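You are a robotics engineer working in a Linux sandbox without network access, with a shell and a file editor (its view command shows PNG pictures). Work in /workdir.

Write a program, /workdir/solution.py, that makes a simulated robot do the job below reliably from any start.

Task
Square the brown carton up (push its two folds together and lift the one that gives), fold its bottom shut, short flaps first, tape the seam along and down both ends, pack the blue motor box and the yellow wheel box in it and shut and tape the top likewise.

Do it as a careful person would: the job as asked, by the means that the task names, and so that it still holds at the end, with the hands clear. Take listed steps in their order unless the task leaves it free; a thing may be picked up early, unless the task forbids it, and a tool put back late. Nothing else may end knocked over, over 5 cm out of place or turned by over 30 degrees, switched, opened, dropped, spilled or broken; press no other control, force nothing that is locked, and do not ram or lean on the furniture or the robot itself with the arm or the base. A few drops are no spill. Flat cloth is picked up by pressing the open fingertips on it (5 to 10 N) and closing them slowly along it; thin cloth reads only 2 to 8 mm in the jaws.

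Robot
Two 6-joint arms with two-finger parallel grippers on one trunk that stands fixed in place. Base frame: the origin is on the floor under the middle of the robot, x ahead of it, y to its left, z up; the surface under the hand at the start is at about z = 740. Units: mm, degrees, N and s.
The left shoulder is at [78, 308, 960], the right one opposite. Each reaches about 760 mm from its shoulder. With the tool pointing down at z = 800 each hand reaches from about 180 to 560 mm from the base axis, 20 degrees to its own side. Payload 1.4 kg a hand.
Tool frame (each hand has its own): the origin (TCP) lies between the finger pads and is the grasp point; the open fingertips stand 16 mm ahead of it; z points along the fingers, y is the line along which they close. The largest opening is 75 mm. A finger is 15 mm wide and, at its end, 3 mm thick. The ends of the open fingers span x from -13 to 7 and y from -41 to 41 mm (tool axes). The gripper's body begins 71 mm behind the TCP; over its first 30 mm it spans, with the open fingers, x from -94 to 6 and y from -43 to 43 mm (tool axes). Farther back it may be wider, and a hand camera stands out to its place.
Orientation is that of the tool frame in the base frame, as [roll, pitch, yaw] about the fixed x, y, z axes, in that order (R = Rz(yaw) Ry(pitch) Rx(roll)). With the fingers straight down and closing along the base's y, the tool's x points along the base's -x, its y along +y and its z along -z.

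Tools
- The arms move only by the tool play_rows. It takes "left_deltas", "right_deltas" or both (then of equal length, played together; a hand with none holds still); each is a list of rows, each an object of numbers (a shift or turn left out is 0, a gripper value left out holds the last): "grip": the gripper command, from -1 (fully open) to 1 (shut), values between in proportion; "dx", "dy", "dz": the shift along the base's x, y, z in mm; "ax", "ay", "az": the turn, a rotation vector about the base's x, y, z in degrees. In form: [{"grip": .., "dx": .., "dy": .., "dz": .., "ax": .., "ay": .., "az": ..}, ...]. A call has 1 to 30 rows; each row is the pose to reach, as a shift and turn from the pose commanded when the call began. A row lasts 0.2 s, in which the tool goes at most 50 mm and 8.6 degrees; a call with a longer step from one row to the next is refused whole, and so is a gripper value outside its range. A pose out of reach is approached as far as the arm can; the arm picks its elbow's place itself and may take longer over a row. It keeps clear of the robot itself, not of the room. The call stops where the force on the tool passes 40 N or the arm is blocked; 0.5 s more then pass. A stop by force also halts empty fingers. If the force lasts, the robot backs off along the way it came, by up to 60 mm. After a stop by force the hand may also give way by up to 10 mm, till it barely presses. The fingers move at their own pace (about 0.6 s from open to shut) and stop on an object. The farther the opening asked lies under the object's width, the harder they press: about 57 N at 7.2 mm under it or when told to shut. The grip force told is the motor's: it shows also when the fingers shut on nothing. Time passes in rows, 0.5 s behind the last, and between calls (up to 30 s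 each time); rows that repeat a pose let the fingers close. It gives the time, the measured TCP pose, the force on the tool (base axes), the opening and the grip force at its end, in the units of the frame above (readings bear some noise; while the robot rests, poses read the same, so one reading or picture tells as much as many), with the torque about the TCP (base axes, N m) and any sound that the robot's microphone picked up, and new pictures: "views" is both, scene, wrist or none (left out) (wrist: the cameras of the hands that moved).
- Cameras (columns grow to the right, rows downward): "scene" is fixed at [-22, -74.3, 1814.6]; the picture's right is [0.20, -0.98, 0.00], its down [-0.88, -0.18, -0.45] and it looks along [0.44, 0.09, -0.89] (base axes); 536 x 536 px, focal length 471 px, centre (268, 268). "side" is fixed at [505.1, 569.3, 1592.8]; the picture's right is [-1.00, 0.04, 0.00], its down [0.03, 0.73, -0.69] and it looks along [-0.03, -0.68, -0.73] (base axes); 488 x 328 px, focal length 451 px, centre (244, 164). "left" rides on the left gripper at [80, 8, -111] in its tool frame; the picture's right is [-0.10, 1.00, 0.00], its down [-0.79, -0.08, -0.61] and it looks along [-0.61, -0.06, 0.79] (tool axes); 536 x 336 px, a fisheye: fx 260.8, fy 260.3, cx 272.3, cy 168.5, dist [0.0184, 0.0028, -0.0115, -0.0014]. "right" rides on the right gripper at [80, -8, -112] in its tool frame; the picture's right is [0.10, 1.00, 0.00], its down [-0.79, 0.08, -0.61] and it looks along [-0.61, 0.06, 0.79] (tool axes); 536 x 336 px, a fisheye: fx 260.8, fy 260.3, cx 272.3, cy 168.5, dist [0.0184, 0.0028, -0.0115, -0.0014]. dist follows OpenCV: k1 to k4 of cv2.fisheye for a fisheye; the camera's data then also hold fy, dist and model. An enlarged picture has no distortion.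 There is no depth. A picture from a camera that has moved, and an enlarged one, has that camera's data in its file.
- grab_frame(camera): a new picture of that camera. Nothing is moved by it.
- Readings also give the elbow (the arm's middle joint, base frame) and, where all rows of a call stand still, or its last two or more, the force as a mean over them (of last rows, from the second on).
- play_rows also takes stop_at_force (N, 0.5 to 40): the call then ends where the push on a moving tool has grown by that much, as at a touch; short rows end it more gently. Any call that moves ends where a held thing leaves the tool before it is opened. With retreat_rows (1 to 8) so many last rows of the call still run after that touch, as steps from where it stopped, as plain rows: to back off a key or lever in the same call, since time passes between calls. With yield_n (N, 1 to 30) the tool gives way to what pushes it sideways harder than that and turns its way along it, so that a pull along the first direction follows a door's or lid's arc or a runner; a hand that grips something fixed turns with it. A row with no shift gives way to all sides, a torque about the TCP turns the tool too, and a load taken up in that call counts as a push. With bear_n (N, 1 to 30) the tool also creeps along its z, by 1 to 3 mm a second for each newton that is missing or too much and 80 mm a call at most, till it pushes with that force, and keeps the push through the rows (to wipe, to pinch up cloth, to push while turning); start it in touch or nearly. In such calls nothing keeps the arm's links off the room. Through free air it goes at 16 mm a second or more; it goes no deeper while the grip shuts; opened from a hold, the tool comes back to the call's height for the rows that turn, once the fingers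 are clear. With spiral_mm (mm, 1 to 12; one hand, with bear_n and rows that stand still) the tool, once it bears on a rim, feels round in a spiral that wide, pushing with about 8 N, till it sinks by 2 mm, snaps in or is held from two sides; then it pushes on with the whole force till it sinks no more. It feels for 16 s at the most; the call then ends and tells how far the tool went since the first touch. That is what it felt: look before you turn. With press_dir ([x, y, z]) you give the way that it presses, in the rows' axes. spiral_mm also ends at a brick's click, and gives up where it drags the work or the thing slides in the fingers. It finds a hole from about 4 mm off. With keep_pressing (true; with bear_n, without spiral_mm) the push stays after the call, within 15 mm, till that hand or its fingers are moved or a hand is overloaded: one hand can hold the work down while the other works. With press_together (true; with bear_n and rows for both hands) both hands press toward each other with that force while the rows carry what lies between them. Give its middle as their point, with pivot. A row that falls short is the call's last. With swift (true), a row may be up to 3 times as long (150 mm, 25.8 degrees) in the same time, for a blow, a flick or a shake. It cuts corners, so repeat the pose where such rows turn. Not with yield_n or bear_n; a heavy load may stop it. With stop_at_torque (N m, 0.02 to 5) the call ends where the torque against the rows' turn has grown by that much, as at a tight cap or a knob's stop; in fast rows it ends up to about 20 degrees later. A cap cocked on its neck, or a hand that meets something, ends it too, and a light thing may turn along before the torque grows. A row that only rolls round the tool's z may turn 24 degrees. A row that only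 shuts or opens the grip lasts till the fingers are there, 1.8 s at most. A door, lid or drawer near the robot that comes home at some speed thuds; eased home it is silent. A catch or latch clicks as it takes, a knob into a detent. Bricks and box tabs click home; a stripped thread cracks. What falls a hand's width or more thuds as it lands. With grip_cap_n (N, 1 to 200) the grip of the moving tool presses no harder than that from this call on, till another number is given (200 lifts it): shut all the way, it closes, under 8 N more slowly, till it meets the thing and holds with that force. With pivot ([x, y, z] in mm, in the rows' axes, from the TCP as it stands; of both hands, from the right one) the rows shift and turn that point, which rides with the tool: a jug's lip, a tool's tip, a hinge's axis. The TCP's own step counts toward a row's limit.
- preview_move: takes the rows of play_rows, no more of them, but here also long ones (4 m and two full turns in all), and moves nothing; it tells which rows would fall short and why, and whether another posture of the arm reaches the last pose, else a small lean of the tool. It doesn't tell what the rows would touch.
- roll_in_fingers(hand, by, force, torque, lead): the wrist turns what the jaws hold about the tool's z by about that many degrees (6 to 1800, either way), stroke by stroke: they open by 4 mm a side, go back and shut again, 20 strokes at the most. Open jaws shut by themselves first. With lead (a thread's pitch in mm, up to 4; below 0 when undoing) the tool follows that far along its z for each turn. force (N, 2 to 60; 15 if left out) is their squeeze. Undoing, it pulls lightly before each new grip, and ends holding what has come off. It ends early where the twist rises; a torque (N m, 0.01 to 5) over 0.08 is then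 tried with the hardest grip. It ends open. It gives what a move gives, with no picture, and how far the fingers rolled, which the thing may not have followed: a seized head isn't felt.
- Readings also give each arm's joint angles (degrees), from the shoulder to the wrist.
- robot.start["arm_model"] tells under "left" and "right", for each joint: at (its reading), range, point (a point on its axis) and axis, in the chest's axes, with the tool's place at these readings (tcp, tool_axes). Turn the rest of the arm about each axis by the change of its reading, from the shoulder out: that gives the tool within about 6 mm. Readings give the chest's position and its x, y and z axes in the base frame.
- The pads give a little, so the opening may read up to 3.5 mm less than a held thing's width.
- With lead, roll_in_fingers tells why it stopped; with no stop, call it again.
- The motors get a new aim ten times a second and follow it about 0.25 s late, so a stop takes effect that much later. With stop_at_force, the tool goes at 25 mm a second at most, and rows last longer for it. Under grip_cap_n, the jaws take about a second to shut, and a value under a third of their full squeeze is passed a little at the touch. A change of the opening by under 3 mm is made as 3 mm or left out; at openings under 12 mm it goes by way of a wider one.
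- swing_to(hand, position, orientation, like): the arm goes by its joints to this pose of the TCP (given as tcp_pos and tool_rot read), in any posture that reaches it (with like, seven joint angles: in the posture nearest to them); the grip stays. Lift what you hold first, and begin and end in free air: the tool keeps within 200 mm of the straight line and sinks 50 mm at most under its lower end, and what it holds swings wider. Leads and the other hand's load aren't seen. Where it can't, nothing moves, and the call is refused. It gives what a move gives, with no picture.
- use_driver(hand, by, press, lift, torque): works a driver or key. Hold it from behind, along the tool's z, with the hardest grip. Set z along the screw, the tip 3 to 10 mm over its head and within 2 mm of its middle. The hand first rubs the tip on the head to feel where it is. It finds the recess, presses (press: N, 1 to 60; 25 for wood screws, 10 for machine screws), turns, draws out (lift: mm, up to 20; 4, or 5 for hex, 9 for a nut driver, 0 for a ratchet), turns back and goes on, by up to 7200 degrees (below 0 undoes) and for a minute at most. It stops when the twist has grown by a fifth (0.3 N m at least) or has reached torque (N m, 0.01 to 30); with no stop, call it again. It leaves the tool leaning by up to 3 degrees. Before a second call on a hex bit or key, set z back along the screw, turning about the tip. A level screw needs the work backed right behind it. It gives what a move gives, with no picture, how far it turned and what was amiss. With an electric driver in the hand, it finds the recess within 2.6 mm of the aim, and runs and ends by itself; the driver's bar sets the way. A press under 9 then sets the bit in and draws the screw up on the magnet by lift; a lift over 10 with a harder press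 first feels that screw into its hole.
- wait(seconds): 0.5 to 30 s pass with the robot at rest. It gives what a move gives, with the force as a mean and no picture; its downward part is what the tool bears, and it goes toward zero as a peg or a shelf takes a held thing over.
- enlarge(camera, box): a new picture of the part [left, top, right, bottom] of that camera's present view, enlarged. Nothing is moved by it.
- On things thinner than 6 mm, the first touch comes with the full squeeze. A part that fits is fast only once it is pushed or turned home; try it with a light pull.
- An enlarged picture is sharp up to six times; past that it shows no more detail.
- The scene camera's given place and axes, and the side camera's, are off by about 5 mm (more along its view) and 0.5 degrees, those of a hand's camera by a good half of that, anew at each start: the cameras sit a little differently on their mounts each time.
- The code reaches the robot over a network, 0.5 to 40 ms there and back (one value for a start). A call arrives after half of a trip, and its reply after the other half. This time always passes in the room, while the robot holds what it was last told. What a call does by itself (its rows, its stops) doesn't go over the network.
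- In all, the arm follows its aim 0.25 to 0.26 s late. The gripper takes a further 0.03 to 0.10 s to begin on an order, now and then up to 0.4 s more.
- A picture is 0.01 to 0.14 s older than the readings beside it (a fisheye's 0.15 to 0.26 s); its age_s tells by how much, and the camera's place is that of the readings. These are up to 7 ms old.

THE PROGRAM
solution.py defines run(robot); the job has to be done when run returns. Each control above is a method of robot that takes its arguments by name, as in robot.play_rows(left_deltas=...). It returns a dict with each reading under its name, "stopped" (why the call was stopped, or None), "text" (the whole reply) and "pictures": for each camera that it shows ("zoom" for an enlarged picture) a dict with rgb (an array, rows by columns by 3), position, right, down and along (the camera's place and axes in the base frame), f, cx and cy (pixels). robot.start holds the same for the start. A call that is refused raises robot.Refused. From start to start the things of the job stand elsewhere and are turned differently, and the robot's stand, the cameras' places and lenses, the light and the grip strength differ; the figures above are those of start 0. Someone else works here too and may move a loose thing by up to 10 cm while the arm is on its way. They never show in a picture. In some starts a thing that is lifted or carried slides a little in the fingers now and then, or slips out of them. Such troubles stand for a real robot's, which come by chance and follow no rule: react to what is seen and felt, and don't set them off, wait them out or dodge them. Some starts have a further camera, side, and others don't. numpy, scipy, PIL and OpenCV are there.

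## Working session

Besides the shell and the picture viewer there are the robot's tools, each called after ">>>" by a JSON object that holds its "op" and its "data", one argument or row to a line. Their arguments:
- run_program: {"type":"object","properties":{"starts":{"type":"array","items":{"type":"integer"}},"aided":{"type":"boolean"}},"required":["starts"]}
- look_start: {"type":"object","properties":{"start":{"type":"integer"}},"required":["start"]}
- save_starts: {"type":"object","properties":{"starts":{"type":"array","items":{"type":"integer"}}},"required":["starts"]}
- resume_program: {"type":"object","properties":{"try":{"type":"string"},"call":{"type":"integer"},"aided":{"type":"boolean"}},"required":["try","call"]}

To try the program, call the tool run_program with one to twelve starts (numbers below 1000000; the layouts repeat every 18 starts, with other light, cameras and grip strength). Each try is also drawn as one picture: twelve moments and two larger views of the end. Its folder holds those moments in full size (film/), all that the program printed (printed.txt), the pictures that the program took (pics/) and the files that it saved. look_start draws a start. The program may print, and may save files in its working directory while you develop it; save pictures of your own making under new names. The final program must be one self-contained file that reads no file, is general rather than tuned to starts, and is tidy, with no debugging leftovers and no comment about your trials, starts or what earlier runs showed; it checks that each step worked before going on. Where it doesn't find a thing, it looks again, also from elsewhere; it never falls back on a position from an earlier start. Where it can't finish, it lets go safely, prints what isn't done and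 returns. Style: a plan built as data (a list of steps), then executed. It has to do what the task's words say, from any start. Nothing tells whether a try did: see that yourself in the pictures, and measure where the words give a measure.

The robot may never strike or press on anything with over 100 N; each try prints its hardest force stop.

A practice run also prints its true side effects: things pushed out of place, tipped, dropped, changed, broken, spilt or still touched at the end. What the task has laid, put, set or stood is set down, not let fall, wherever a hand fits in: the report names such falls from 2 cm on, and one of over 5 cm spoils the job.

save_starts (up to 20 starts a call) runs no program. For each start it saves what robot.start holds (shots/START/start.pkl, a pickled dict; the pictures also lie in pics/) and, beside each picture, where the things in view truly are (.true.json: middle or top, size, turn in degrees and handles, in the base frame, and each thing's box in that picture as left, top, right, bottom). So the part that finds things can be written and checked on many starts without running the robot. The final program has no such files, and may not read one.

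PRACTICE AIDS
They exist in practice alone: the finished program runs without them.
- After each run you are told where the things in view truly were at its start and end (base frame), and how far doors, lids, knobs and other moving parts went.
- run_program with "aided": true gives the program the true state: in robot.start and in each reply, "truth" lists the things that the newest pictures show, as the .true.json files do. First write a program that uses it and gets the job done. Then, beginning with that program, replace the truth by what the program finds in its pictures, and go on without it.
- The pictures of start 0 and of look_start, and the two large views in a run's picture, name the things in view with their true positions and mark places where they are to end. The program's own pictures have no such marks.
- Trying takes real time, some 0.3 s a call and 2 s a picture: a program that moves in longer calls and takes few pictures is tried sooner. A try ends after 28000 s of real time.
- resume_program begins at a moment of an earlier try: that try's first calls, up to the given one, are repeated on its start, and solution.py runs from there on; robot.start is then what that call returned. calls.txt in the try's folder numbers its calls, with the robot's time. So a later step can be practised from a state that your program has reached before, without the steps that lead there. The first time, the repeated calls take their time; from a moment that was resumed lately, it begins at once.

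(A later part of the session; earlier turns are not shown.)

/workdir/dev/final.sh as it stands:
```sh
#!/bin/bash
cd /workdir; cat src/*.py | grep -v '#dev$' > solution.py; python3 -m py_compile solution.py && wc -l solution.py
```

```bash
cd /workdir; cat src/55_sight.py src/58_eyes.py
```

```text
# -------------------------------------------------------------------------------------------- sight

# Range of hues, and the strength of colour at which a paint begins.
PAINTS = {'card': (-72, -38, 0.2), 'print': (-72, -38, 0.13), 'red': (-28, 20, 0.45),
          'yellow': (-105, -70, 0.3), 'blue': (100, 160, 0.28)}


def project(camera, points):
    """Pixels of points in a camera's picture."""
    x, y, z = (dot(points - camera['position'], np.asarray(camera[axis])) for axis in ('right', 'down', 'along'))
    scale = 1 / np.maximum(z, 1e-3)
    if camera.get('model') == 'fisheye':
        off = np.hypot(x, y) + 1e-9
        angle = np.minimum(np.arctan2(off, z), 1.45)
        scale = angle * np.polyval([*camera['dist'][::-1], 1], angle ** 2) / off
    return np.stack([camera['cx'] + camera['f'] * x * scale,
                     camera['cy'] + camera.get('fy', camera['f']) * y * scale], -1) - 0.5


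def draw(canvas, pixels, value=1):
    """Fills the convex outline of some pixels."""
    cv2.fillConvexPoly(canvas, cv2.convexHull((np.clip(pixels, -5000, 5000) * 16).astype(np.int32)), value, shift=4)


class Picture:
    """A camera's picture as hue and strength of colour, with the convex parts that hide some of it."""

    def __init__(self, camera, screens):
        self.camera, self.screens = camera, screens
        rgb = cv2.GaussianBlur(camera['rgb'].astype(np.float32), (0, 0), 0.6)
        light = np.log(rgb + 2)
        tint = light[..., [0, 2]] - light[..., 1:2]
        grey = (np.abs(tint).max(-1) < 0.16) & (rgb[..., 1] > 50) & (rgb.max(-1) < 250)
        if grey.any():
            tint -= np.median(tint[grey], 0)
        hidden = np.zeros(rgb.shape[:2], np.uint8)
        for part in screens:
            if size(part.mean(0) - camera['position']) < 45:
                continue
            if len(part) == 8:
                part = np.linspace(part[:, None], part[None], 9).reshape(-1, 3)
            part = part[dot(unit(part - camera['position']), camera['along']) > 0.2]
            if len(part) > 2:
                draw(hidden, project(camera, part))
        self.layers = np.dstack([tint, rgb.max(-1), (1 - hidden) * (rgb.max(-1) > 14)]).astype(np.float32)

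    def sample(self, points):
        """Two tints, brightness, and whether the sight is free, for rows of points."""
        pixels = project(self.camera, points).astype(np.float32)
        return cv2.remap(self.layers, pixels[..., 0], pixels[..., 1], cv2.INTER_LINEAR)


def evidence(layers, paint):
    """1 where a paint is, -1 where it is not, and 0 where that cannot be seen."""
    low, high, least = PAINTS[paint]
    hue, bright = atan2(layers[..., 1], layers[..., 0]), layers[..., 2]
    found = np.clip((size(layers[..., :2]) / least - 0.6) / 0.8, 0, 1) * (hue > low) * (hue < high) * (bright > 22)
    return (found - (1 - found) * layers[..., 3] * (bright > 45)).astype(np.float32)


def shifted(points, pivot, moves):
    """Points after each of some moves, which are a shift along x and y and a turn about a pivot."""
    return (points - pivot) @ turn(-moves[:, 2:] * UP) + pivot + (moves * FLAT)[:, None]


def after(thing, move):
    return thing._replace(centre=thing.centre + move * FLAT, yaw=thing.yaw + move[2])


def same_place(a, b, shift=8, angle=3):
    return size(a.centre - b.centre) < shift and abs(a.yaw - b.yaw) < angle


def extent(thing):
    """The middle of a thing's shape, and how far the shape reaches from there."""
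    points = np.vstack(thing.parts())
    middle = (points.min(0) + points.max(0)) / 2
    return middle, size(points - middle).max()


class View:
    """The part of a picture around a point, as evidence for a paint. What speaks against the paint counts
    less far from it, where something unknown may be in the way. If the bench is given, paint that is seen
    beyond the table's edge or on the leaflet counts less too, and the colour of card not at all."""
    PIXELS = 220

    def __init__(self, picture, centre, span, paint, bench=None):
        eye, n = picture.camera['position'], self.PIXELS
        R = axes(centre - eye, picture.camera['right'])
        self.camera = dict(position=eye, right=R[:, 0], down=R[:, 1], along=R[:, 2], cx=n / 2, cy=n / 2,
                           f=n * max(size(centre - eye) / span, 0.4))
        steps = (np.arange(n) + 0.5 - n / 2) / self.camera['f']
        rays = R[:, 2] + steps[None, :, None] * R[:, 0] + steps[:, None, None] * R[:, 1]
        found = evidence(picture.sample(eye + rays), paint)
        away = cv2.distanceTransform((found < 0.5).astype(np.uint8), cv2.DIST_L2, 3)
        self.evidence = np.where(found < 0, found * (0.35 + 0.65 * np.exp(-away / 12)), found)
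        self.known = np.abs(found)
        if bench:
            beyond = bench.margin(eye + rays * (TABLE - eye[2]) / np.minimum(rays[..., 2:], -0.01)) < 0
            self.evidence[(beyond | bench.board.meets(eye, rays) & (paint == 'card')) & (found > 0)] *= 0.25 * (paint != 'card')

    def cover(self, outlines):
        canvas = np.zeros((self.PIXELS, self.PIXELS), np.uint8)
        for pixels in outlines:
            draw(canvas, pixels)
        return canvas

    def under(self, parts):
        """The evidence for and against a shape, that for its paint close round it, and the share of it that is seen."""
        cover = self.cover(project(self.camera, part) for part in parts)
        inside, round_it = self.evidence[cover > 0], self.evidence[cv2.dilate(cover, np.ones((25, 25))) > cover]
        return vec(inside[inside > 0].sum(), -inside[inside < 0].sum(), round_it[round_it > 0].sum(),
                   self.known[cover > 0].sum() / (cover.sum() + 1))

    def scores(self, parts, pivot, moves):
        """The evidence under a shape for each of some shifts and turns of it."""
        cuts = np.cumsum([len(part) for part in parts])[:-1]
        covers = (self.cover(np.split(pixels, cuts)) for pixels in project(self.camera, shifted(np.vstack(parts), pivot, moves)))
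        return np.array([cv2.mean(self.evidence, cover)[0] * cv2.countNonZero(cover) for cover in covers])


def views_of(pictures, thing, margin=20, bench=None):
    """The views that show the most of a thing's place, and of a margin round it."""
    middle, reach = extent(thing)
    views = [View(picture, middle, 2.1 * reach + 2 * margin, thing.paint, bench) for picture in pictures
             if size(middle - picture.camera['position']) > reach + 20]
    return sorted(views, key=lambda view: -view.known.mean() * (0.5 - view.camera['along'][2]))[:3]


class Match(namedtuple('Match', 'thing score seen share', defaults=(0, 0, 0))):
    """How well a thing fits: how much of it is seen, and how far shape and paint coincide. Of the gun, it is
    the handle that has to be seen, since the hub does not tell how it is turned."""

    @property
    def likely(self):
        return self.score > 400 and self.share > 0.6

    @property
    def good(self):
        least = {'card': 0.4, 'red': 0.6}.get(self.thing.paint, 0.55 if self.share > 0.88 else 0.7)
        return self.share > 0.72 and self.seen > least


def fit(views, thing, spread=(8, 8, 3), starts=((0, 0, 0),), rounds=10):
    """Shifts and turns a thing till its shape covers the most of its paint."""
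    if not views:
        return Match(thing)
    parts = thing.parts()
    thing = after(thing, search(lambda moves: -sum(view.scores(parts, thing.centre, moves) for view in views),
                                starts, vec(*spread), rounds, crowd=40))
    paint, lack, spill, _ = sum(view.under(thing.parts()) for view in views)
    seen = max(view.under(thing.parts())[3] for view in views)
    if isinstance(thing, Gun):
        red, other, _, _ = sum(view.under(thing.parts()[:1]) for view in views)
        seen = red / (red + other + 40)
    return Match(thing, paint - lack, seen, paint / (paint + lack + spill + 1))


def locate(pictures, thing, stray=110, turns=(-24, -12, 0, 12, 24), bench=None):
    """A thing that should be near the place where it was last known."""
    match = fit(views_of(pictures, thing, bench=bench), thing)
    if not (match.good and match.share > 0.88 and size(match.thing.centre - thing.centre) < 12):
        middle, reach = extent(thing)
        lever, step = (thing.centre - middle) * FLAT, min(0.5 * reach, 44)
        starts = [shift + turn(UP * yaw) @ lever - lever + yaw * UP for yaw in turns
                  for shift in lattice(0 * UP, step * round(stray / step), step)]
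        thing = fit(views_of(pictures, thing, stray, bench), thing, (step / 2, step / 2, 8), starts).thing
        match = fit(views_of(pictures, thing, bench=bench), thing)
    return match


def choose(pictures, things):
    """That one of some things which the pictures show near its place, in the shape that fits best."""
    def shaped(thing):
        if len(thing.shapes()) == 1:
            return thing
        views = views_of(pictures, thing, 110)
        return max((fit(views, shape, (20, 20, 8), lattice(0 * UP, 80, 40), rounds=8) for shape in thing.shapes()),
                   key=lambda match: match.score).thing

    return max((locate(pictures, shaped(thing)) for thing in things), key=lambda match: (match.good, match.share))


def seek(pictures, bench, thing, turns):
    """The best match for a thing anywhere on the table."""
    middle, reach = extent(thing)
    s, t = np.meshgrid(np.arange(-576, 577, 6.0), np.arange(-276, 277, 6.0))
    table = bench.at(s[..., None], t[..., None], middle[2] - TABLE)
    found = np.array([evidence(picture.sample(table), thing.paint) for picture in pictures])
    found = np.where(found < 0, 0.2 * found, found).sum(0) / (np.abs(found).sum(0) + 0.5)
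    core, surround = (cv2.GaussianBlur(found, (0, 0), k * min(reach / 18, 10)) for k in (1, 3))
    blobs = core - np.maximum(surround, 0)
    matches = []
    while len(matches) < 3 and blobs.max() > 0.05 and not any(match.good for match in matches):
        spot = table.reshape(-1, 3)[blobs.argmax()]
        blobs[size(table - spot) < reach] = -1
        matches.append(locate(pictures, after(thing, (spot - middle) * FLAT), 0.45 * reach, turns, bench))
    return max(matches, key=lambda match: (match.good, match.likely, match.share), default=Match(thing))


def flap_angles(views, carton, kind):
    """For each of two flaps, the angles at which it fits the carton's outline about as well as at the best one."""
    angles, ranges = np.arange(0, 96, 5), []
    for side in (1, -1):
        others = [corners(solid) for key, solid in carton.flaps().items() if key != (kind, side)] + [carton.body()]
        scores = np.array([sum(view.under(others + [corners(carton.flap(kind, side, angle))]) @ (1, -1, 0, 0) for view in views)
                           for angle in angles])
        ranges.append(angles[scores > scores.max() - 40][[0, -1]])
    return np.array(ranges)


def tape_contrast(pictures, carton, spots, normal):
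    """For spots on the carton's middle line, on the face with a normal: how much more orange it is there
    than on either side."""
    contrast = np.zeros(len(spots))
    for picture in pictures:
        layers = picture.sample(spots[:, None] + np.arange(-70, 71, 2)[:, None] * carton.across)
        facing = dot(unit(picture.camera['position'] - spots), normal) > 0.4 - 0.2 * normal[2]
        clear = facing[:, None] & (layers[..., 3] > 0.9) & (evidence(layers, 'print') > 0.5)
        orange = np.where(clear, layers[..., :2] @ (0.43, -0.9), np.nan)
        for k in range(27, 44):
            sides = np.maximum(orange[:, k - 24:k - 16].mean(1), orange[:, k + 17:k + 25].mean(1))
            contrast = np.fmax(contrast, orange[:, k - 7:k + 8].mean(1) - sides)
    return contrast


def tape_seen(pictures, carton):
    """For spots along the seam and down both end walls, whether tape is to be seen there."""
    lid = np.array([carton.lid + s * carton.along for s in range(-105, 106, 30)])
    walls = [(carton.lid + (HALF_LONG + CARD) * out - vec(22, 33)[:, None] * UP, out) for out in (carton.along, -carton.along)]
    print('   tape', np.round(100 * np.concatenate([tape_contrast(pictures, carton, *face) for face in ((lid, UP), *walls)])))  #dev
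    return np.concatenate([tape_contrast(pictures, carton, *face) for face in ((lid, UP), *walls)]) > 0.07


# The leaflet's eight drawings: from the middle of its foot to the right and up, half width, half height.
DRAWINGS = vec((-148, 200, 41, 36), (-50, 210, 44, 48), (49, 217, 40, 42), (150, 215, 46, 38),
               (-150, 73, 44, 38), (-51, 74, 45, 28), (50, 74, 45, 28), (150, 66, 45, 33))


def find_board(picture):
    """The leaflet, by the pattern of its drawings, and how well that matches."""
    board = Board(0 * UP, 90)

    def pattern(step):
        spots = np.array([(x, y) for x in np.arange(-205, 206, step) for y in np.arange(5, 300, step)])
        drawn = (np.abs(spots[:, None] - DRAWINGS[:, :2]) < DRAWINGS[:, 2:]).all(-1).any(-1)
        points, weights = board.spot(*spots.T), (drawn - drawn.mean()) / len(spots)

        def cost(moves):
            return -evidence(picture.sample(shifted(points, board.centre, moves)), 'print') @ weights
        return cost

    coarse, fine = pattern(20.5), pattern(8.2)
    grid = np.array([[(x, y, yaw) for x in range(200, 900, 25) for y in range(-650, 651, 25)] for yaw in range(-75, 76, 7)])
    costs = np.concatenate([coarse(moves) for moves in grid])
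    move = search(fine, grid.reshape(-1, 3)[np.argsort(costs)[:40]], vec(12, 12, 3), crowd=50)
    return after(board, move), -fine(move[None])[0]


def find_bench(pictures, board):
    """The table on which the leaflet stands, by the step in brightness at its front edge and its ends."""
    usual = Bench(board.at(0, -85) * FLAT, board.yaw, board)
    front, side = np.linspace(-560, 560, 57), np.linspace(-270, 230, 26)
    inner, outer = ([usual.at(s, -Bench.DEPTH / 2 - out) for s in front]
                    + [usual.at(end * (Bench.LENGTH / 2 + out), s) for end in (1, -1) for s in side] for out in (-9, 9))

    def cost(moves):
        steps = 0
        for picture, weight in pictures:
            a, b = (picture.sample(shifted(np.array(points), usual.centre, moves)) for points in (inner, outer))
            step = np.log((a[..., 2] + 5) / (b[..., 2] + 5)) + size(b[..., :2]) - size(a[..., :2])
            steps = steps + weight * (np.clip(step, -0.1, 0.4) * np.minimum(a[..., 3], b[..., 3])).sum(-1)
        return (dot(moves * FLAT, usual.along) / 100) ** 2 + (dot(moves * FLAT, usual.across) / 50) ** 2 \
            + (moves[:, 2] / 4) ** 2 - steps

    grid = np.array([s * usual.along + t * usual.across + yaw * UP for s in range(-120, 121, 15)
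                     for t in range(-75, 76, 15) for yaw in (-4, -2, 0, 2, 4)])
    return after(usual, search(cost, grid, vec(6, 6, 0.7), rounds=6, crowd=40))


class Eyes:
    """Takes pictures, and puts their cameras where they truly are."""

    def __init__(self, hands):
        self.hands = hands
        self.askew = np.zeros(6)
        self.seats = {hand: np.zeros(6) for hand in SIDE}

    def shoot(self, name):
        """A picture as it comes, with the readings that go with it."""
        hands = self.hands
        return (name, hands.robot.grab_frame(camera=name)['pictures'][name],
                {hand: (hands.angles(hand) - OFFSETS[hand], hands.width(hand)) for hand in SIDE})

    def develop(self, name, camera, arms):
        if name in SIDE:
            q = arms[name][0]
            camera = true_view(camera, chain(name, q), chain(name, q + OFFSETS[name]), self.seats[name])
        else:
            camera = carried(camera, self.askew[:3], turn(self.askew[3:]), camera['position'])
        screens = [corners(solid._replace(half=solid.half + 10)) for solid in TRUNK[:1] + TRUNK[2:]]
        return Picture(camera, screens + [part for hand, (q, width) in arms.items()
                                          for part in arm_parts(hand, q + OFFSETS[hand], width)])

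    def look(self, *names):
        return [self.develop(*self.shoot(name)) for name in names]

    def zoom(self, scene, points):
        """The part of the scene camera's picture that holds some points, enlarged."""
        pixels = np.clip(project(scene.camera, points), 0, scene.layers.shape[1::-1])
        box = [int(edge) for edge in (*pixels.min(0), *pixels.max(0))]
        camera = self.hands.robot.enlarge(camera='scene', box=box)['pictures']['zoom']
        return Picture(dict(camera, **{key: scene.camera[key] for key in POSE}), scene.screens)
```

```bash
cd /workdir; bash dev/final.sh; rm -rf /tmp/src_087; cp -r src /tmp/src_087; cp solution.py /tmp/final_087.py; ls runs | sed 's/.*start//' | sort -n | uniq | tail -5 | tr '\n' ' '
```

```text
2620 solution.py
118 119 121 122 125 
```

>>> {"op": "run_program", "data": {
  "starts": [130,143,137,140,139,134,138,142,129,133,127]
}}

```text
start 130: the program ran to its end; ended at 1449 s after 622 calls; force stops 0; side effects: none; picture: runs/087_start130/film.png
truly, at the start (base frame, mm): brown carton middle [260.0, 2.0, 742.0], turned -67.0 degrees; blue motor box middle [407.0, 360.0, 764.0], turned -66.0 degrees; brown carton inside top [219.0, -15.0, 828.0], turned -67.0 degrees; yellow wheel box middle [312.0, 227.0, 760.0], turned -31.0 degrees; brown carton left wall middle [246.0, 34.0, 749.0], turned to 2.0 degrees (shut 90.0, open 0.0); brown carton left top flap middle [329.0, 70.0, 749.0], turned to 0.0 degrees (shut 90.0, open 0.0); brown carton front top flap middle [346.0, 39.0, 742.0], turned to 0.0 degrees (shut 90.0, open 0.0); brown carton left bottom flap middle [163.0, -1.0, 749.0], turned to 0.0 degrees (shut 90.0, open 0.0); brown carton front bottom flap middle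 [173.0, -35.0, 742.0], turned to 0.0 degrees (shut 90.0, open 0.0); brown carton back wall middle [327.0, -154.0, 752.0], turned to 178.0 degrees (shut 90.0, open 0.0); brown carton back top flap middle [413.0, -117.0, 752.0], turned to 0.0 degrees (shut 90.0, open 0.0); brown carton back bottom flap middle [240.0, -191.0, 752.0], turned to 0.0 degrees (shut 90.0, open 0.0); brown carton right wall middle [340.0, -187.0, 745.0], turned to 2.0 degrees (shut 90.0, open 0.0); brown carton right top flap middle [423.0, -151.0, 745.0], turned to -0.0 degrees (shut 90.0, open 0.0); brown carton right bottom flap middle [258.0, -222.0, 745.0], turned to -0.0 degrees (shut 90.0, open 0.0); leaflet middle [595.0, -90.0, 873.0], turned -88.0 degrees
truly, at the end (base frame, mm): brown carton middle [416.0, -171.0, 792.0], turned -61.0 degrees; blue motor box middle [382.0, -179.0, 770.0], turned -59.0 degrees; brown carton inside top [341.0, -213.0, 748.0], turned -61.0 degrees; yellow wheel box middle [321.0, -208.0, 766.0], turned -60.0 degrees; red tape gun middle [372.0, -421.0, 769.0], turned 11.0 degrees; brown carton back wall middle [265.0, -256.0, 792.0], turned to 90.1 degrees (shut 90.0, open 0.0); brown carton right wall middle [400.0, -320.0, 792.0], turned to 89.9 degrees (shut 90.0, open 0.0); brown carton right top flap middle [379.0, -282.0, 836.0], turned to 93.7 degrees (shut 90.0, open 0.0); brown carton back top flap middle [303.0, -235.0, 843.0], turned to 90.2 degrees (shut 90.0, open 0.0); brown carton right bottom flap middle [379.0, -282.0, 745.0], turned to 89.8 degrees (shut 90.0, open 0.0); brown carton back bottom flap middle [303.0, -235.0, 742.0], turned to 90.0 degrees (shut 90.0, open 0.0); brown carton front top flap middle [379.0, -192.0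, 843.0], turned to 90.3 degrees (shut 90.0, open 0.0); brown carton left top flap middle [302.0, -145.0, 839.0], turned to 90.0 degrees (shut 90.0, open 0.0); brown carton left wall middle [281.0, -107.0, 792.0], turned to 89.9 degrees (shut 90.0, open 0.0); brown carton left bottom flap middle [302.0, -145.0, 745.0], turned to 89.8 degrees (shut 90.0, open 0.0)
truly, parts that move: brown carton left wall turns from 90 (shut) to 0 (open) degrees: 2 at the start, 2 to 135.1 on the way, 89.9 at the end; brown carton left top flap turns from 90 (shut) to 0 (open) degrees: 0 at the start, -0.3 to 118.9 on the way, 90 at the end; brown carton front top flap turns from 90 (shut) to 0 (open) degrees: 0 at the start, -0.2 to 90.3 on the way, 90.3 at the end; brown carton left bottom flap turns from 90 (shut) to 0 (open) degrees: 0 at the start, 0 to 155.6 on the way, 89.8 at the end; brown carton front bottom flap turns from 90 (shut) to 0 (open) degrees: 0 at the start, -0.7 to 90.5 on the way, 90 at the end; brown carton back wall turns from 90 (shut) to 0 (open) degrees: 178 at the start, 45 to 178 on the way, 90.1 at the end; brown carton back top flap turns from 90 (shut) to 0 (open) degrees: 0 at the start, -1.2 to 90.6 on the way, 90.2 at the end; brown carton back bottom flap turns from 90 (shut) to 0 (open) degrees: 0 at the start, -0.4 to 90.5 on the way, 90 at the end
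Could not pack the yellow wheel box: stopped in row 8 (left hand): the held thing left the tool; the commanded pose is now the measured one.
The carton is packed, shut and taped.

start 143: the program ran to its end; ended at 1335 s after 573 calls; force stops 0; side effects: none; picture: runs/087_start143/film.png
truly, at the start (base frame, mm): brown carton middle [355.0, 100.0, 742.0], turned -92.0 degrees; blue motor box middle [532.0, 264.0, 764.0], turned -93.0 degrees; brown carton inside top [311.0, 102.0, 828.0], turned -92.0 degrees; yellow wheel box middle [556.0, 453.0, 760.0], turned -66.0 degrees; red tape gun middle [545.0, -336.0, 769.0], turned -3.0 degrees; brown carton left bottom flap middle [267.0, 139.0, 749.0], turned to 0.0 degrees (shut 90.0, open 0.0); brown carton right wall middle [347.0, -105.0, 745.0], turned to 2.0 degrees (shut 90.0, open 0.0); brown carton left wall middle [357.0, 135.0, 749.0], turned to 2.0 degrees (shut 90.0, open 0.0); brown carton right bottom flap middle [257.0, -101.0, 745.0], turned to -0.0 degrees (shut 90.0, open 0.0); brown carton front bottom flap middle [262.0, 104.0, 742.0], turned to 0.0 degrees (shut 90.0, open 0.0); brown carton right top flap middle [437.0, -108.0, 745.0], turned to -0.0 degrees (shut 90.0, open 0.0); brown carton back wall middle [348.0, -70.0, 752.0], turned to 178.0 degrees (shut 90.0, open 0.0); brown carton back bottom flap middle [254.0, -66.0, 752.0], turned to 0.0 degrees (shut 90.0, open 0.0); brown carton left top flap middle [447.0, 131.0, 749.0], turned to 0.0 degrees (shut 90.0, open 0.0); brown carton back top flap middle [442.0, -74.0, 752.0], turned to 0.0 degrees (shut 90.0, open 0.0); brown carton front top flap middle [449.0, 96.0, 742.0], turned to 0.0 degrees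 (shut 90.0, open 0.0)
truly, at the end (base frame, mm): brown carton middle [502.0, 48.0, 792.0], turned -36.0 degrees; blue motor box middle [469.0, 31.0, 770.0], turned -28.0 degrees; brown carton inside top [451.0, -22.0, 748.0], turned -36.0 degrees; yellow wheel box middle [432.0, -23.0, 766.0], turned -35.0 degrees; brown carton left top flap middle [391.0, 24.0, 839.0], turned to 90.0 degrees (shut 90.0, open 0.0); brown carton left wall middle [355.0, 49.0, 792.0], turned to 87.8 degrees (shut 90.0, open 0.0); brown carton front top flap middle [477.0, 13.0, 843.0], turned to 90.3 degrees (shut 90.0, open 0.0); brown carton left bottom flap middle [391.0, 24.0, 745.0], turned to 89.7 degrees (shut 90.0, open 0.0); brown carton back wall middle [404.0, -95.0, 792.0], turned to 92.2 degrees (shut 90.0, open 0.0); brown carton back top flap middle [430.0, -61.0, 843.0], turned to 90.2 degrees (shut 90.0, open 0.0); red tape gun middle [540.0, -340.0, 769.0], turned -1.0 degrees
truly, parts that move: brown carton left bottom flap turns from 90 (shut) to 0 (open) degrees: 0 at the start, 0 to 150.4 on the way, 89.7 at the end; brown carton right wall turns from 90 (shut) to 0 (open) degrees: 2 at the start, 2 to 135.1 on the way, 87.8 at the end; brown carton left wall turns from 90 (shut) to 0 (open) degrees: 2 at the start, 2 to 135.1 on the way, 87.8 at the end; brown carton right bottom flap turns from 90 (shut) to 0 (open) degrees: -0 at the start, -0 to 154.1 on the way, 89.8 at the end; brown carton front bottom flap turns from 90 (shut) to 0 (open) degrees: 0 at the start, -1 to 90.3 on the way, 90 at the end; brown carton right top flap turns from 90 (shut) to 0 (open) degrees: -0 at the start, -0.2 to 151.6 on the way, 91.9 at the end; brown carton back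 wall turns from 90 (shut) to 0 (open) degrees: 178 at the start, 45 to 178 on the way, 92.2 at the end; brown carton back bottom flap turns from 90 (shut) to 0 (open) degrees: 0 at the start, -1.5 to 90.4 on the way, 90 at the end
Could not clear the work place: the blue motor box is not between the fingers.
The carton is packed, shut and taped.

start 137: the program ran to its end; ended at 612 s after 323 calls; force stops 0; side effects: none; picture: runs/087_start137/film.png
truly, at the start (base frame, mm): brown carton middle [285.0, -114.0, 742.0], turned -130.0 degrees; blue motor box middle [506.0, 4.0, 764.0], turned -145.0 degrees; brown carton inside top [251.0, -86.0, 828.0], turned -130.0 degrees; yellow wheel box middle [434.0, 81.0, 760.0], turned -8.0 degrees; brown carton back top flap middle [247.0, -305.0, 752.0], turned to 0.0 degrees (shut 90.0, open 0.0); leaflet middle [498.0, -383.0, 873.0], turned -135.0 degrees; brown carton back wall middle [176.0, -245.0, 752.0], turned to 178.0 degrees (shut 90.0, open 0.0); brown carton front top flap middle [357.0, -175.0, 742.0], turned to 0.0 degrees (shut 90.0, open 0.0); brown carton left top flap middle [376.0, -145.0, 749.0], turned to 0.0 degrees (shut 90.0, open 0.0); brown carton left wall middle [307.0, -88.0, 749.0], turned to 2.0 degrees (shut 90.0, open 0.0); brown carton back bottom flap middle [104.0, -184.0, 752.0], turned to 0.0 degrees (shut 90.0, open 0.0); brown carton front bottom flap middle [213.0, -54.0, 742.0], turned to 0.0 degrees (shut 90.0, open 0.0); brown carton left bottom flap middle [239.0, -30.0, 749.0], turned to 0.0 degrees (shut 90.0, open 0.0); red tape gun middle [31.0, -442.0, 769.0], turned -47.0 degrees
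truly, at the end (base frame, mm): brown carton middle [457.0, 270.0, 742.0], turned -77.0 degrees; blue motor box middle [-129.0, -618.0, 764.0], turned 58.0 degrees; brown carton inside top [414.0, 259.0, 828.0], turned -77.0 degrees; yellow wheel box middle [213.0, -590.0, 760.0], turned -64.0 degrees; brown carton left bottom flap middle [359.0, 292.0, 782.0], turned to 0.8 degrees (shut 90.0, open 0.0); leaflet middle [498.0, -383.0, 873.0], turned -135.0 degrees; brown carton left wall middle [447.0, 313.0, 783.0], turned to 26.2 degrees (shut 90.0, open 0.0); brown carton front bottom flap middle [366.0, 248.0, 742.0], turned to 0.5 degrees (shut 90.0, open 0.0); brown carton back bottom flap middle [401.0, 100.0, 821.0], turned to 0.0 degrees (shut 90.0, open 0.0); brown carton left top flap middle [534.0, 334.0, 783.0], turned to 0.3 degrees (shut 90.0, open 0.0); brown carton back wall middle [492.0, 122.0, 821.0], turned to 153.8 degrees (shut 90.0, open 0.0); red tape gun middle [31.0, -442.0, 769.0], turned -47.0 degrees; brown carton right bottom flap middle [415.0, 57.0, 779.0], turned to -0.1 degrees (shut 90.0, open 0.0); brown carton front top flap middle [548.0, 292.0, 742.0], turned to 0.3 degrees (shut 90.0, open 0.0); brown carton back top flap middle [584.0, 143.0, 821.0], turned to -0.0 degrees (shut 90.0, open 0.0); brown carton right wall middle [503.0, 78.0, 780.0], turned to 26.2 degrees (shut 90.0, open 0.0)
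truly, parts that move: brown carton back top flap turns from 90 (shut) to 0 (open) degrees: 0 at the start, 0 to 0 on the way, -0 at the end; brown carton back wall turns from 90 (shut) to 0 (open) degrees: 178 at the start, 142.4 to 178 on the way, 153.8 at the end; brown carton front top flap turns from 90 (shut) to 0 (open) degrees: 0 at the start, 0 to 0.4 on the way, 0.3 at the end; brown carton left top flap turns from 90 (shut) to 0 (open) degrees: 0 at the start, 0 to 0.3 on the way, 0.3 at the end; brown carton left wall turns from 90 (shut) to 0 (open) degrees: 2 at the start, 2 to 37.7 on the way, 26.2 at the end; brown carton back bottom flap turns from 90 (shut) to 0 (open) degrees: 0 at the start, 0 to 0 on the way, 0 at the end; brown carton front bottom flap turns from 90 (shut) to 0 (open) degrees: 0 at the start, 0 to 0.7 on the way, 0.5 at the end; brown carton left bottom flap turns from 90 (shut) to 0 (open) degrees: 0 at the start, 0 to 0.9 on the way, 0.8 at the end
Could not square the carton up: the hands cannot reach there.
Could not square the carton up: the hands cannot reach there.
Could not square the carton up: the hands cannot reach there.
Could not square the carton up: the hands cannot reach there.
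Could not square the carton up: the hands cannot reach there.
Could not square the carton up: the hands cannot reach there.
Could not square the carton up: the hands cannot reach there.
Not done: square the carton up; stand it with its bottom up; fold the short bottom flaps; fold the long bottom flaps; tape the bottom; turn the carton over; pack the blue motor box; pack the yellow wheel box; fold the short top flaps; fold the long top flaps; tape the top; put the tape gun back.

start 140: the program ran to its end; ended at 1547 s after 666 calls; force stops 0; side effects: none; picture: runs/087_start140/film.png
truly, at the start (base frame, mm): brown carton middle [293.0, -173.0, 742.0], turned -135.0 degrees; blue motor box middle [461.0, -76.0, 764.0], turned 36.0 degrees; brown carton inside top [262.0, -142.0, 828.0], turned -135.0 degrees; yellow wheel box middle [556.0, 36.0, 760.0], turned 117.0 degrees; brown carton back top flap middle [240.0, -360.0, 752.0], turned to 0.0 degrees (shut 90.0, open 0.0); brown carton front top flap middle [360.0, -240.0, 742.0], turned to 0.0 degrees (shut 90.0, open 0.0); brown carton back wall middle [173.0, -293.0, 752.0], turned to 178.0 degrees (shut 90.0, open 0.0); leaflet middle [445.0, -445.0, 873.0], turned -135.0 degrees; brown carton left top flap middle [382.0, -212.0, 749.0], turned to 0.0 degrees (shut 90.0, open 0.0); brown carton left wall middle [318.0, -148.0, 749.0], turned to 2.0 degrees (shut 90.0, open 0.0); brown carton back bottom flap middle [107.0, -227.0, 752.0], turned to 0.0 degrees (shut 90.0, open 0.0); brown carton front bottom flap middle [227.0, -107.0, 742.0], turned to 0.0 degrees (shut 90.0, open 0.0); brown carton left bottom flap middle [255.0, -85.0, 749.0], turned to 0.0 degrees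 (shut 90.0, open 0.0); red tape gun middle [6.0, -495.0, 769.0], turned -35.0 degrees
truly, at the end (base frame, mm): brown carton middle [550.0, -4.0, 792.0], turned -47.0 degrees; blue motor box middle [522.0, -22.0, 770.0], turned 132.0 degrees; yellow wheel box middle [477.0, -72.0, 765.0], turned -47.0 degrees; leaflet middle [445.0, -445.0, 873.0], turned -135.0 degrees; brown carton back wall middle [428.0, -128.0, 792.0], turned to 92.2 degrees (shut 90.0, open 0.0); brown carton back top flap middle [459.0, -98.0, 843.0], turned to 90.2 degrees (shut 90.0, open 0.0); brown carton left wall middle [405.0, 23.0, 792.0], turned to 87.8 degrees (shut 90.0, open 0.0); brown carton left top flap middle [436.0, -8.0, 839.0], turned to 90.0 degrees (shut 90.0, open 0.0); red tape gun middle [-1.0, -496.0, 769.0], turned -34.0 degrees; brown carton right top flap middle [542.0, -124.0, 838.0], turned to 91.1 degrees (shut 90.0, open 0.0); brown carton right wall middle [573.0, -155.0, 792.0], turned to 87.8 degrees (shut 90.0, open 0.0); brown carton back bottom flap middle [459.0, -98.0, 742.0], turned to 90.0 degrees (shut 90.0, open 0.0); brown carton left bottom flap middle [436.0, -8.0, 745.0], turned to 89.7 degrees (shut 90.0, open 0.0); brown carton front top flap middle [519.0, -34.0, 843.0], turned to 90.2 degrees (shut 90.0, open 0.0)
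truly, parts that move: brown carton back top flap turns from 90 (shut) to 0 (open) degrees: 0 at the start, -1.1 to 90.3 on the way, 90.2 at the end; brown carton front top flap turns from 90 (shut) to 0 (open) degrees: 0 at the start, -0.3 to 90.3 on the way, 90.2 at the end; brown carton back wall turns from 90 (shut) to 0 (open) degrees: 178 at the start, 45 to 178 on the way, 92.2 at the end; brown carton left top flap turns from 90 (shut) to 0 (open) degrees: 0 at the start, 0 to 113.9 on the way, 90 at the end; brown carton left wall turns from 90 (shut) to 0 (open) degrees: 2 at the start, 2 to 135 on the way, 87.8 at the end; brown carton back bottom flap turns from 90 (shut) to 0 (open) degrees: 0 at the start, 0 to 90.3 on the way, 90 at the end; brown carton front bottom flap turns from 90 (shut) to 0 (open) degrees: 0 at the start, -0.3 to 90.3 on the way, 90 at the end; brown carton left bottom flap turns from 90 (shut) to 0 (open) degrees: 0 at the start, 0 to 152.3 on the way, 89.7 at the end
The carton is packed, shut and taped.

start 139: the program ran to its end; ended at 1406 s after 638 calls; force stops 0; side effects: none; picture: runs/087_start139/film.png
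truly, at the start (base frame, mm): brown carton middle [351.0, 121.0, 742.0], turned -82.0 degrees; blue motor box middle [336.0, 425.0, 764.0], turned 148.0 degrees; brown carton inside top [307.0, 114.0, 828.0], turned -82.0 degrees; yellow wheel box middle [579.0, 337.0, 760.0], turned -21.0 degrees; brown carton back bottom flap middle [283.0, -61.0, 752.0], turned to 0.0 degrees (shut 90.0, open 0.0); brown carton front bottom flap middle [258.0, 107.0, 742.0], turned to 0.0 degrees (shut 90.0, open 0.0); brown carton back wall middle [375.0, -47.0, 752.0], turned to 178.0 degrees (shut 90.0, open 0.0); brown carton right bottom flap middle [292.0, -95.0, 745.0], turned to -0.0 degrees (shut 90.0, open 0.0); brown carton left bottom flap middle [257.0, 143.0, 749.0], turned to 0.0 degrees (shut 90.0, open 0.0); brown carton right wall middle [381.0, -82.0, 745.0], turned to 2.0 degrees (shut 90.0, open 0.0); brown carton left wall middle [346.0, 156.0, 749.0], turned to 2.0 degrees (shut 90.0, open 0.0); brown carton back top flap middle [468.0, -33.0, 752.0], turned to 0.0 degrees (shut 90.0, open 0.0); brown carton front top flap middle [444.0, 135.0, 742.0], turned to 0.0 degrees (shut 90.0, open 0.0); brown carton right top flap middle [470.0, -69.0, 745.0], turned to -0.0 degrees (shut 90.0, open 0.0); brown carton left top flap middle [435.0, 169.0, 749.0], turned to 0.0 degrees (shut 90.0, open 0.0); leaflet middle [697.0, 55.0, 873.0], turned -90.0 degrees
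truly, at the end (base frame, mm): brown carton middle [493.0, -41.0, 792.0], turned -49.0 degrees; blue motor box middle [460.0, -56.0, 770.0], turned 133.0 degrees; brown carton inside top [427.0, -98.0, 748.0], turned -49.0 degrees; yellow wheel box middle [407.0, -96.0, 766.0], turned -49.0 degrees; red tape gun middle [477.0, -372.0, 769.0], turned 34.0 degrees; brown carton left wall middle [350.0, -8.0, 792.0], turned to 87.8 degrees (shut 90.0, open 0.0); brown carton left top flap middle [379.0, -39.0, 839.0], turned to 90.0 degrees (shut 90.0, open 0.0); brown carton back top flap middle [398.0, -131.0, 843.0], turned to 90.2 degrees (shut 90.0, open 0.0); brown carton back wall middle [365.0, -159.0, 792.0], turned to 92.2 degrees (shut 90.0, open 0.0); brown carton right top flap middle [479.0, -161.0, 839.0], turned to 90.6 degrees (shut 90.0, open 0.0); brown carton right wall middle [508.0, -193.0, 792.0], turned to 87.8 degrees (shut 90.0, open 0.0); brown carton front top flap middle [460.0, -69.0, 843.0], turned to 90.3 degrees (shut 90.0, open 0.0); brown carton left bottom flap middle [379.0, -39.0, 745.0], turned to 89.7 degrees (shut 90.0, open 0.0)
truly, parts that move: brown carton back bottom flap turns from 90 (shut) to 0 (open) degrees: 0 at the start, 0 to 90.3 on the way, 90 at the end; brown carton front bottom flap turns from 90 (shut) to 0 (open) degrees: 0 at the start, -0.8 to 90.4 on the way, 90 at the end; brown carton back wall turns from 90 (shut) to 0 (open) degrees: 178 at the start, 45 to 178 on the way, 92.2 at the end; brown carton right bottom flap turns from 90 (shut) to 0 (open) degrees: -0 at the start, -0 to 152.6 on the way, 89.8 at the end; brown carton left bottom flap turns from 90 (shut) to 0 (open) degrees: 0 at the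 start, 0 to 155.7 on the way, 89.7 at the end; brown carton right wall turns from 90 (shut) to 0 (open) degrees: 2 at the start, 2 to 135 on the way, 87.8 at the end; brown carton left wall turns from 90 (shut) to 0 (open) degrees: 2 at the start, 2 to 135 on the way, 87.8 at the end; brown carton back top flap turns from 90 (shut) to 0 (open) degrees: 0 at the start, -0.9 to 90.3 on the way, 90.2 at the end
Could not turn the carton over: the carton did not swing right round.
The carton is packed, shut and taped.

start 134: the program ran to its end; ended at 1264 s after 544 calls; force stops 0; side effects: none; picture: runs/087_start134/film.png
truly, at the start (base frame, mm): brown carton middle [400.0, -209.0, 742.0], turned -135.0 degrees; blue motor box middle [642.0, -71.0, 764.0], turned -25.0 degrees; brown carton inside top [368.0, -177.0, 828.0], turned -135.0 degrees; yellow wheel box middle [535.0, -119.0, 760.0], turned -45.0 degrees; brown carton back wall middle [279.0, -329.0, 752.0], turned to 178.0 degrees (shut 90.0, open 0.0); brown carton back bottom flap middle [213.0, -262.0, 752.0], turned to 0.0 degrees (shut 90.0, open 0.0); brown carton right wall middle [254.0, -354.0, 745.0], turned to 2.0 degrees (shut 90.0, open 0.0); brown carton back top flap middle [346.0, -395.0, 752.0], turned to 0.0 degrees (shut 90.0, open 0.0); brown carton front bottom flap middle [333.0, -142.0, 742.0], turned to 0.0 degrees (shut 90.0, open 0.0); brown carton left wall middle [424.0, -184.0, 749.0], turned to 2.0 degrees (shut 90.0, open 0.0); brown carton right top flap middle [318.0, -417.0, 745.0], turned to -0.0 degrees (shut 90.0, open 0.0); brown carton left bottom flap middle [361.0, -120.0, 749.0], turned to 0.0 degrees (shut 90.0, open 0.0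); brown carton front top flap middle [466.0, -275.0, 742.0], turned to 0.0 degrees (shut 90.0, open 0.0); brown carton left top flap middle [488.0, -247.0, 749.0], turned to 0.0 degrees (shut 90.0, open 0.0); leaflet middle [551.0, -480.0, 873.0], turned -135.0 degrees; red tape gun middle [112.0, -530.0, 769.0], turned -35.0 degrees
truly, at the end (base frame, mm): brown carton middle [541.0, 5.0, 792.0], turned -43.0 degrees; blue motor box middle [517.0, -12.0, 770.0], turned 135.0 degrees; brown carton inside top [482.0, -58.0, 748.0], turned -43.0 degrees; yellow wheel box middle [472.0, -61.0, 766.0], turned 136.0 degrees; brown carton left wall middle [395.0, 24.0, 792.0], turned to 87.7 degrees (shut 90.0, open 0.0); brown carton left top flap middle [428.0, -5.0, 839.0], turned to 89.9 degrees (shut 90.0, open 0.0); red tape gun middle [105.0, -534.0, 769.0], turned -35.0 degrees; leaflet middle [551.0, -480.0, 873.0], turned -135.0 degrees; brown carton front top flap middle [512.0, -26.0, 843.0], turned to 90.2 degrees (shut 90.0, open 0.0); brown carton left bottom flap middle [428.0, -5.0, 745.0], turned to 89.7 degrees (shut 90.0, open 0.0); brown carton back top flap middle [456.0, -94.0, 843.0], turned to 90.2 degrees (shut 90.0, open 0.0); brown carton back wall middle [427.0, -125.0, 792.0], turned to 92.3 degrees (shut 90.0, open 0.0)
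truly, parts that move: brown carton back wall turns from 90 (shut) to 0 (open) degrees: 178 at the start, 45 to 178 on the way, 92.3 at the end; brown carton back bottom flap turns from 90 (shut) to 0 (open) degrees: 0 at the start, 0 to 90.3 on the way, 90 at the end; brown carton right wall turns from 90 (shut) to 0 (open) degrees: 2 at the start, 2 to 135.1 on the way, 87.7 at the end; brown carton back top flap turns from 90 (shut) to 0 (open) degrees: 0 at the start, -0.7 to 90.3 on the way, 90.2 at the end; brown carton front bottom flap turns from 90 (shut) to 0 (open) degrees: 0 at the start, -0.5 to 90.3 on the way, 90 at the end; brown carton left wall turns from 90 (shut) to 0 (open) degrees: 2 at the start, 2 to 135.1 on the way, 87.7 at the end; brown carton right top flap turns from 90 (shut) to 0 (open) degrees: -0 at the start, -0.1 to 151.3 on the way, 91.7 at the end; brown carton left bottom flap turns from 90 (shut) to 0 (open) degrees: 0 at the start, 0 to 151.4 on the way, 89.7 at the end
The carton is packed, shut and taped.

start 138: the program ran to its end; ended at 1547 s after 764 calls; force stops 2, the hardest at 40 N; side effects: none; picture: runs/087_start138/film.png
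truly, at the start (base frame, mm): brown carton middle [329.0, -138.0, 742.0], turned -135.0 degrees; blue motor box middle [595.0, 54.0, 764.0], turned -35.0 degrees; brown carton inside top [297.0, -106.0, 828.0], turned -135.0 degrees; yellow wheel box middle [549.0, -30.0, 760.0], turned -58.0 degrees; leaflet middle [480.0, -409.0, 873.0], turned -135.0 degrees; brown carton front top flap middle [395.0, -204.0, 742.0], turned to 0.0 degrees (shut 90.0, open 0.0); brown carton back top flap middle [275.0, -324.0, 752.0], turned to 0.0 degrees (shut 90.0, open 0.0); brown carton left top flap middle [417.0, -177.0, 749.0], turned to 0.0 degrees (shut 90.0, open 0.0); brown carton back wall middle [209.0, -258.0, 752.0], turned to 178.0 degrees (shut 90.0, open 0.0); brown carton left wall middle [354.0, -113.0, 749.0], turned to 2.0 degrees (shut 90.0, open 0.0); brown carton front bottom flap middle [262.0, -72.0, 742.0], turned to 0.0 degrees (shut 90.0, open 0.0); brown carton left bottom flap middle [290.0, -49.0, 749.0], turned to 0.0 degrees (shut 90.0, open 0.0); brown carton back bottom flap middle [142.0, -192.0, 752.0], turned to 0.0 degrees (shut 90.0, open 0.0); red tape gun middle [41.0, -460.0, 769.0], turned -35.0 degrees
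truly, at the end (base frame, mm): brown carton middle [415.0, 280.0, 175.0], turned 11.0 degrees; blue motor box middle [46.0, -721.0, 764.0], turned -61.0 degrees; yellow wheel box middle [222.0, -650.0, 760.0], turned -68.0 degrees; leaflet middle [481.0, -411.0, 873.0], turned -135.0 degrees
truly, parts that move: brown carton front top flap turns from 90 (shut) to 0 (open) degrees: 0 at the start, -0.2 to 2.5 on the way, 1.5 at the end; brown carton back top flap turns from 90 (shut) to 0 (open) degrees: 0 at the start, -1.6 to 11.3 on the way, 1.4 at the end; brown carton left top flap turns from 90 (shut) to 0 (open) degrees: 0 at the start, 0 to 7.3 on the way, 0.6 at the end; brown carton back wall turns from 90 (shut) to 0 (open) degrees: 178 at the start, 45 to 178 on the way, 91.8 at the end; brown carton left wall turns from 90 (shut) to 0 (open) degrees: 2 at the start, 2 to 135.1 on the way, 88.2 at the end; brown carton front bottom flap turns from 90 (shut) to 0 (open) degrees: 0 at the start, -9.7 to 2 on the way, -1.2 at the end; brown carton left bottom flap turns from 90 (shut) to 0 (open) degrees: 0 at the start, -1.2 to 149 on the way, 90 at the end; brown carton back bottom flap turns from 90 (shut) to 0 (open) degrees: 0 at the start, 0 to 90.3 on the way, 27.9 at the end
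Could not square the carton up: stopped in row 12 (left hand): the force on the tool passed its limit at 40 N (the readings are from after the stop); the commanded pose is now the measured one.
Could not square the carton up: stopped in row 11 (right hand): the force on the tool passed its limit at 40 N (the readings are from after the stop); the commanded pose is now the measured one.
Could not stand it with its bottom up: the carton did not swing round.
Could not stand it with its bottom up: the hands cannot reach there.
Could not stand it with its bottom up: the hands cannot reach there.
Could not stand it with its bottom up: the hands cannot reach there.
Could not stand it with its bottom up: the carton does not come to its place.
Could not tape the bottom: stopped in row 26 (left hand): the held thing left the tool; the commanded pose is now the measured one.
Could not tape the bottom: the carton does not look as it should.
Could not tape the bottom: the carton does not look as it should.
Could not tape the bottom: the carton does not look as it should.
Could not tape the bottom: the carton does not look as it should.
Could not tape the bottom: the carton does not look as it should.
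Could not tape the bottom: the carton does not look as it should.
Not done: tape the bottom; turn the carton over; pack the blue motor box; pack the yellow wheel box; fold the short top flaps; fold the long top flaps; tape the top; put the tape gun back.

start 142: the program ran to its end; ended at 1473 s after 639 calls; force stops 1, the hardest at 48 N; side effects: none; picture: runs/087_start142/film.png
truly, at the start (base frame, mm): blue motor box middle [709.0, -88.0, 764.0], turned 30.0 degrees; brown carton inside top [445.0, -31.0, 828.0], turned -119.0 degrees; yellow wheel box middle [697.0, 84.0, 760.0], turned -89.0 degrees; red tape gun middle [248.0, -452.0, 769.0], turned -18.0 degrees; brown carton right wall middle [384.0, -232.0, 745.0], turned to 2.0 degrees (shut 90.0, open 0.0); brown carton right bottom flap middle [305.0, -188.0, 745.0], turned to -0.0 degrees (shut 90.0, open 0.0); brown carton back wall middle [401.0, -201.0, 752.0], turned to 178.0 degrees (shut 90.0, open 0.0); brown carton back top flap middle [483.0, -247.0, 752.0], turned to 0.0 degrees (shut 90.0, open 0.0); brown carton back bottom flap middle [319.0, -155.0, 752.0], turned to 0.0 degrees (shut 90.0, open 0.0); leaflet middle [657.0, -444.0, 873.0], turned -135.0 degrees
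truly, at the end (base frame, mm): brown carton middle [540.0, -39.0, 792.0], turned -42.0 degrees; blue motor box middle [509.0, -56.0, 770.0], turned 135.0 degrees; brown carton inside top [481.0, -103.0, 748.0], turned -42.0 degrees; yellow wheel box middle [465.0, -106.0, 766.0], turned 138.0 degrees; red tape gun middle [249.0, -457.0, 769.0], turned -18.0 degrees; brown carton back wall middle [423.0, -167.0, 792.0], turned to 90.0 degrees (shut 90.0, open 0.0); brown carton back top flap middle [452.0, -135.0, 843.0], turned to 90.2 degrees (shut 90.0, open 0.0); brown carton left wall middle [391.0, -21.0, 792.0], turned to 90.0 degrees (shut 90.0, open 0.0); brown carton left top flap middle [423.0, -50.0, 839.0], turned to 90.0 degrees (shut 90.0, open 0.0); brown carton right top flap middle [540.0, -156.0, 839.0], turned to 90.2 degrees (shut 90.0, open 0.0); brown carton back bottom flap middle [452.0, -135.0, 742.0], turned to 90.0 degrees (shut 90.0, open 0.0); brown carton right wall middle [572.0, -185.0, 792.0], turned to 90.0 degrees (shut 90.0, open 0.0); brown carton front top flap middle [511.0, -71.0, 843.0], turned to 90.3 degrees (shut 90.0, open 0.0); leaflet middle [657.0, -444.0, 873.0], turned -135.0 degrees; brown carton left bottom flap middle [423.0, -50.0, 745.0], turned to 89.7 degrees (shut 90.0, open 0.0)
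truly, parts that move: brown carton right wall turns from 90 (shut) to 0 (open) degrees: 2 at the start, 2 to 135 on the way, 90 at the end; brown carton right bottom flap turns from 90 (shut) to 0 (open) degrees: -0 at the start, -0.1 to 146.7 on the way, 89.7 at the end; brown carton back wall turns from 90 (shut) to 0 (open) degrees: 178 at the start, 45 to 178 on the way, 90 at the end; brown carton back top flap turns from 90 (shut) to 0 (open) degrees: 0 at the start, -0.7 to 90.4 on the way, 90.2 at the end; brown carton back bottom flap turns from 90 (shut) to 0 (open) degrees: 0 at the start, 0 to 90.3 on the way, 90 at the end; brown carton left bottom flap turns from 90 (shut) to 0 (open) degrees: 0 at the start, 0 to 141.5 on the way, 89.7 at the end; brown carton front bottom flap turns from 90 (shut) to 0 (open) degrees: 0 at the start, -0.6 to 90.3 on the way, 90 at the end; brown carton left wall turns from 90 (shut) to 0 (open) degrees: 2 at the start, 2 to 135 on the way, 90 at the end
Could not pack the yellow wheel box: stopped in row 15 (right hand): the force on the tool passed its limit at 48 N (the readings are from after the stop); the commanded pose is now the measured one.
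Could not tape the top: the tape does not lie all along the seam and down both ends.
The carton is packed, shut and taped.

start 129: the program ran to its end; ended at 1364 s after 594 calls; force stops 0; side effects: none; picture: runs/087_start129/film.png
truly, at the start (base frame, mm): blue motor box middle [518.0, 289.0, 764.0], turned 74.0 degrees; brown carton inside top [341.0, 107.0, 828.0], turned -109.0 degrees; yellow wheel box middle [270.0, 397.0, 760.0], turned 15.0 degrees; red tape gun middle [401.0, -357.0, 769.0], turned 24.0 degrees; brown carton left bottom flap middle [309.0, 155.0, 749.0], turned to 0.0 degrees (shut 90.0, open 0.0); brown carton front bottom flap middle [294.0, 123.0, 742.0], turned to 0.0 degrees (shut 90.0, open 0.0); brown carton left wall middle [395.0, 126.0, 749.0], turned to 2.0 degrees (shut 90.0, open 0.0); brown carton right top flap middle [402.0, -131.0, 745.0], turned to -0.0 degrees (shut 90.0, open 0.0); brown carton right wall middle [317.0, -102.0, 745.0], turned to 2.0 degrees (shut 90.0, open 0.0); brown carton back top flap middle [417.0, -99.0, 752.0], turned to 0.0 degrees (shut 90.0, open 0.0); brown carton back wall middle [328.0, -68.0, 752.0], turned to 178.0 degrees (shut 90.0, open 0.0); brown carton right bottom flap middle [232.0, -73.0, 745.0], turned to -0.0 degrees (shut 90.0, open 0.0); brown carton left top flap middle [480.0, 96.0, 749.0], turned to 0.0 degrees (shut 90.0, open 0.0); brown carton back bottom flap middle [239.0, -38.0, 752.0], turned to 0.0 degrees (shut 90.0, open 0.0); brown carton front top flap middle [472.0, 62.0, 742.0], turned to 0.0 degrees (shut 90.0, open 0.0)
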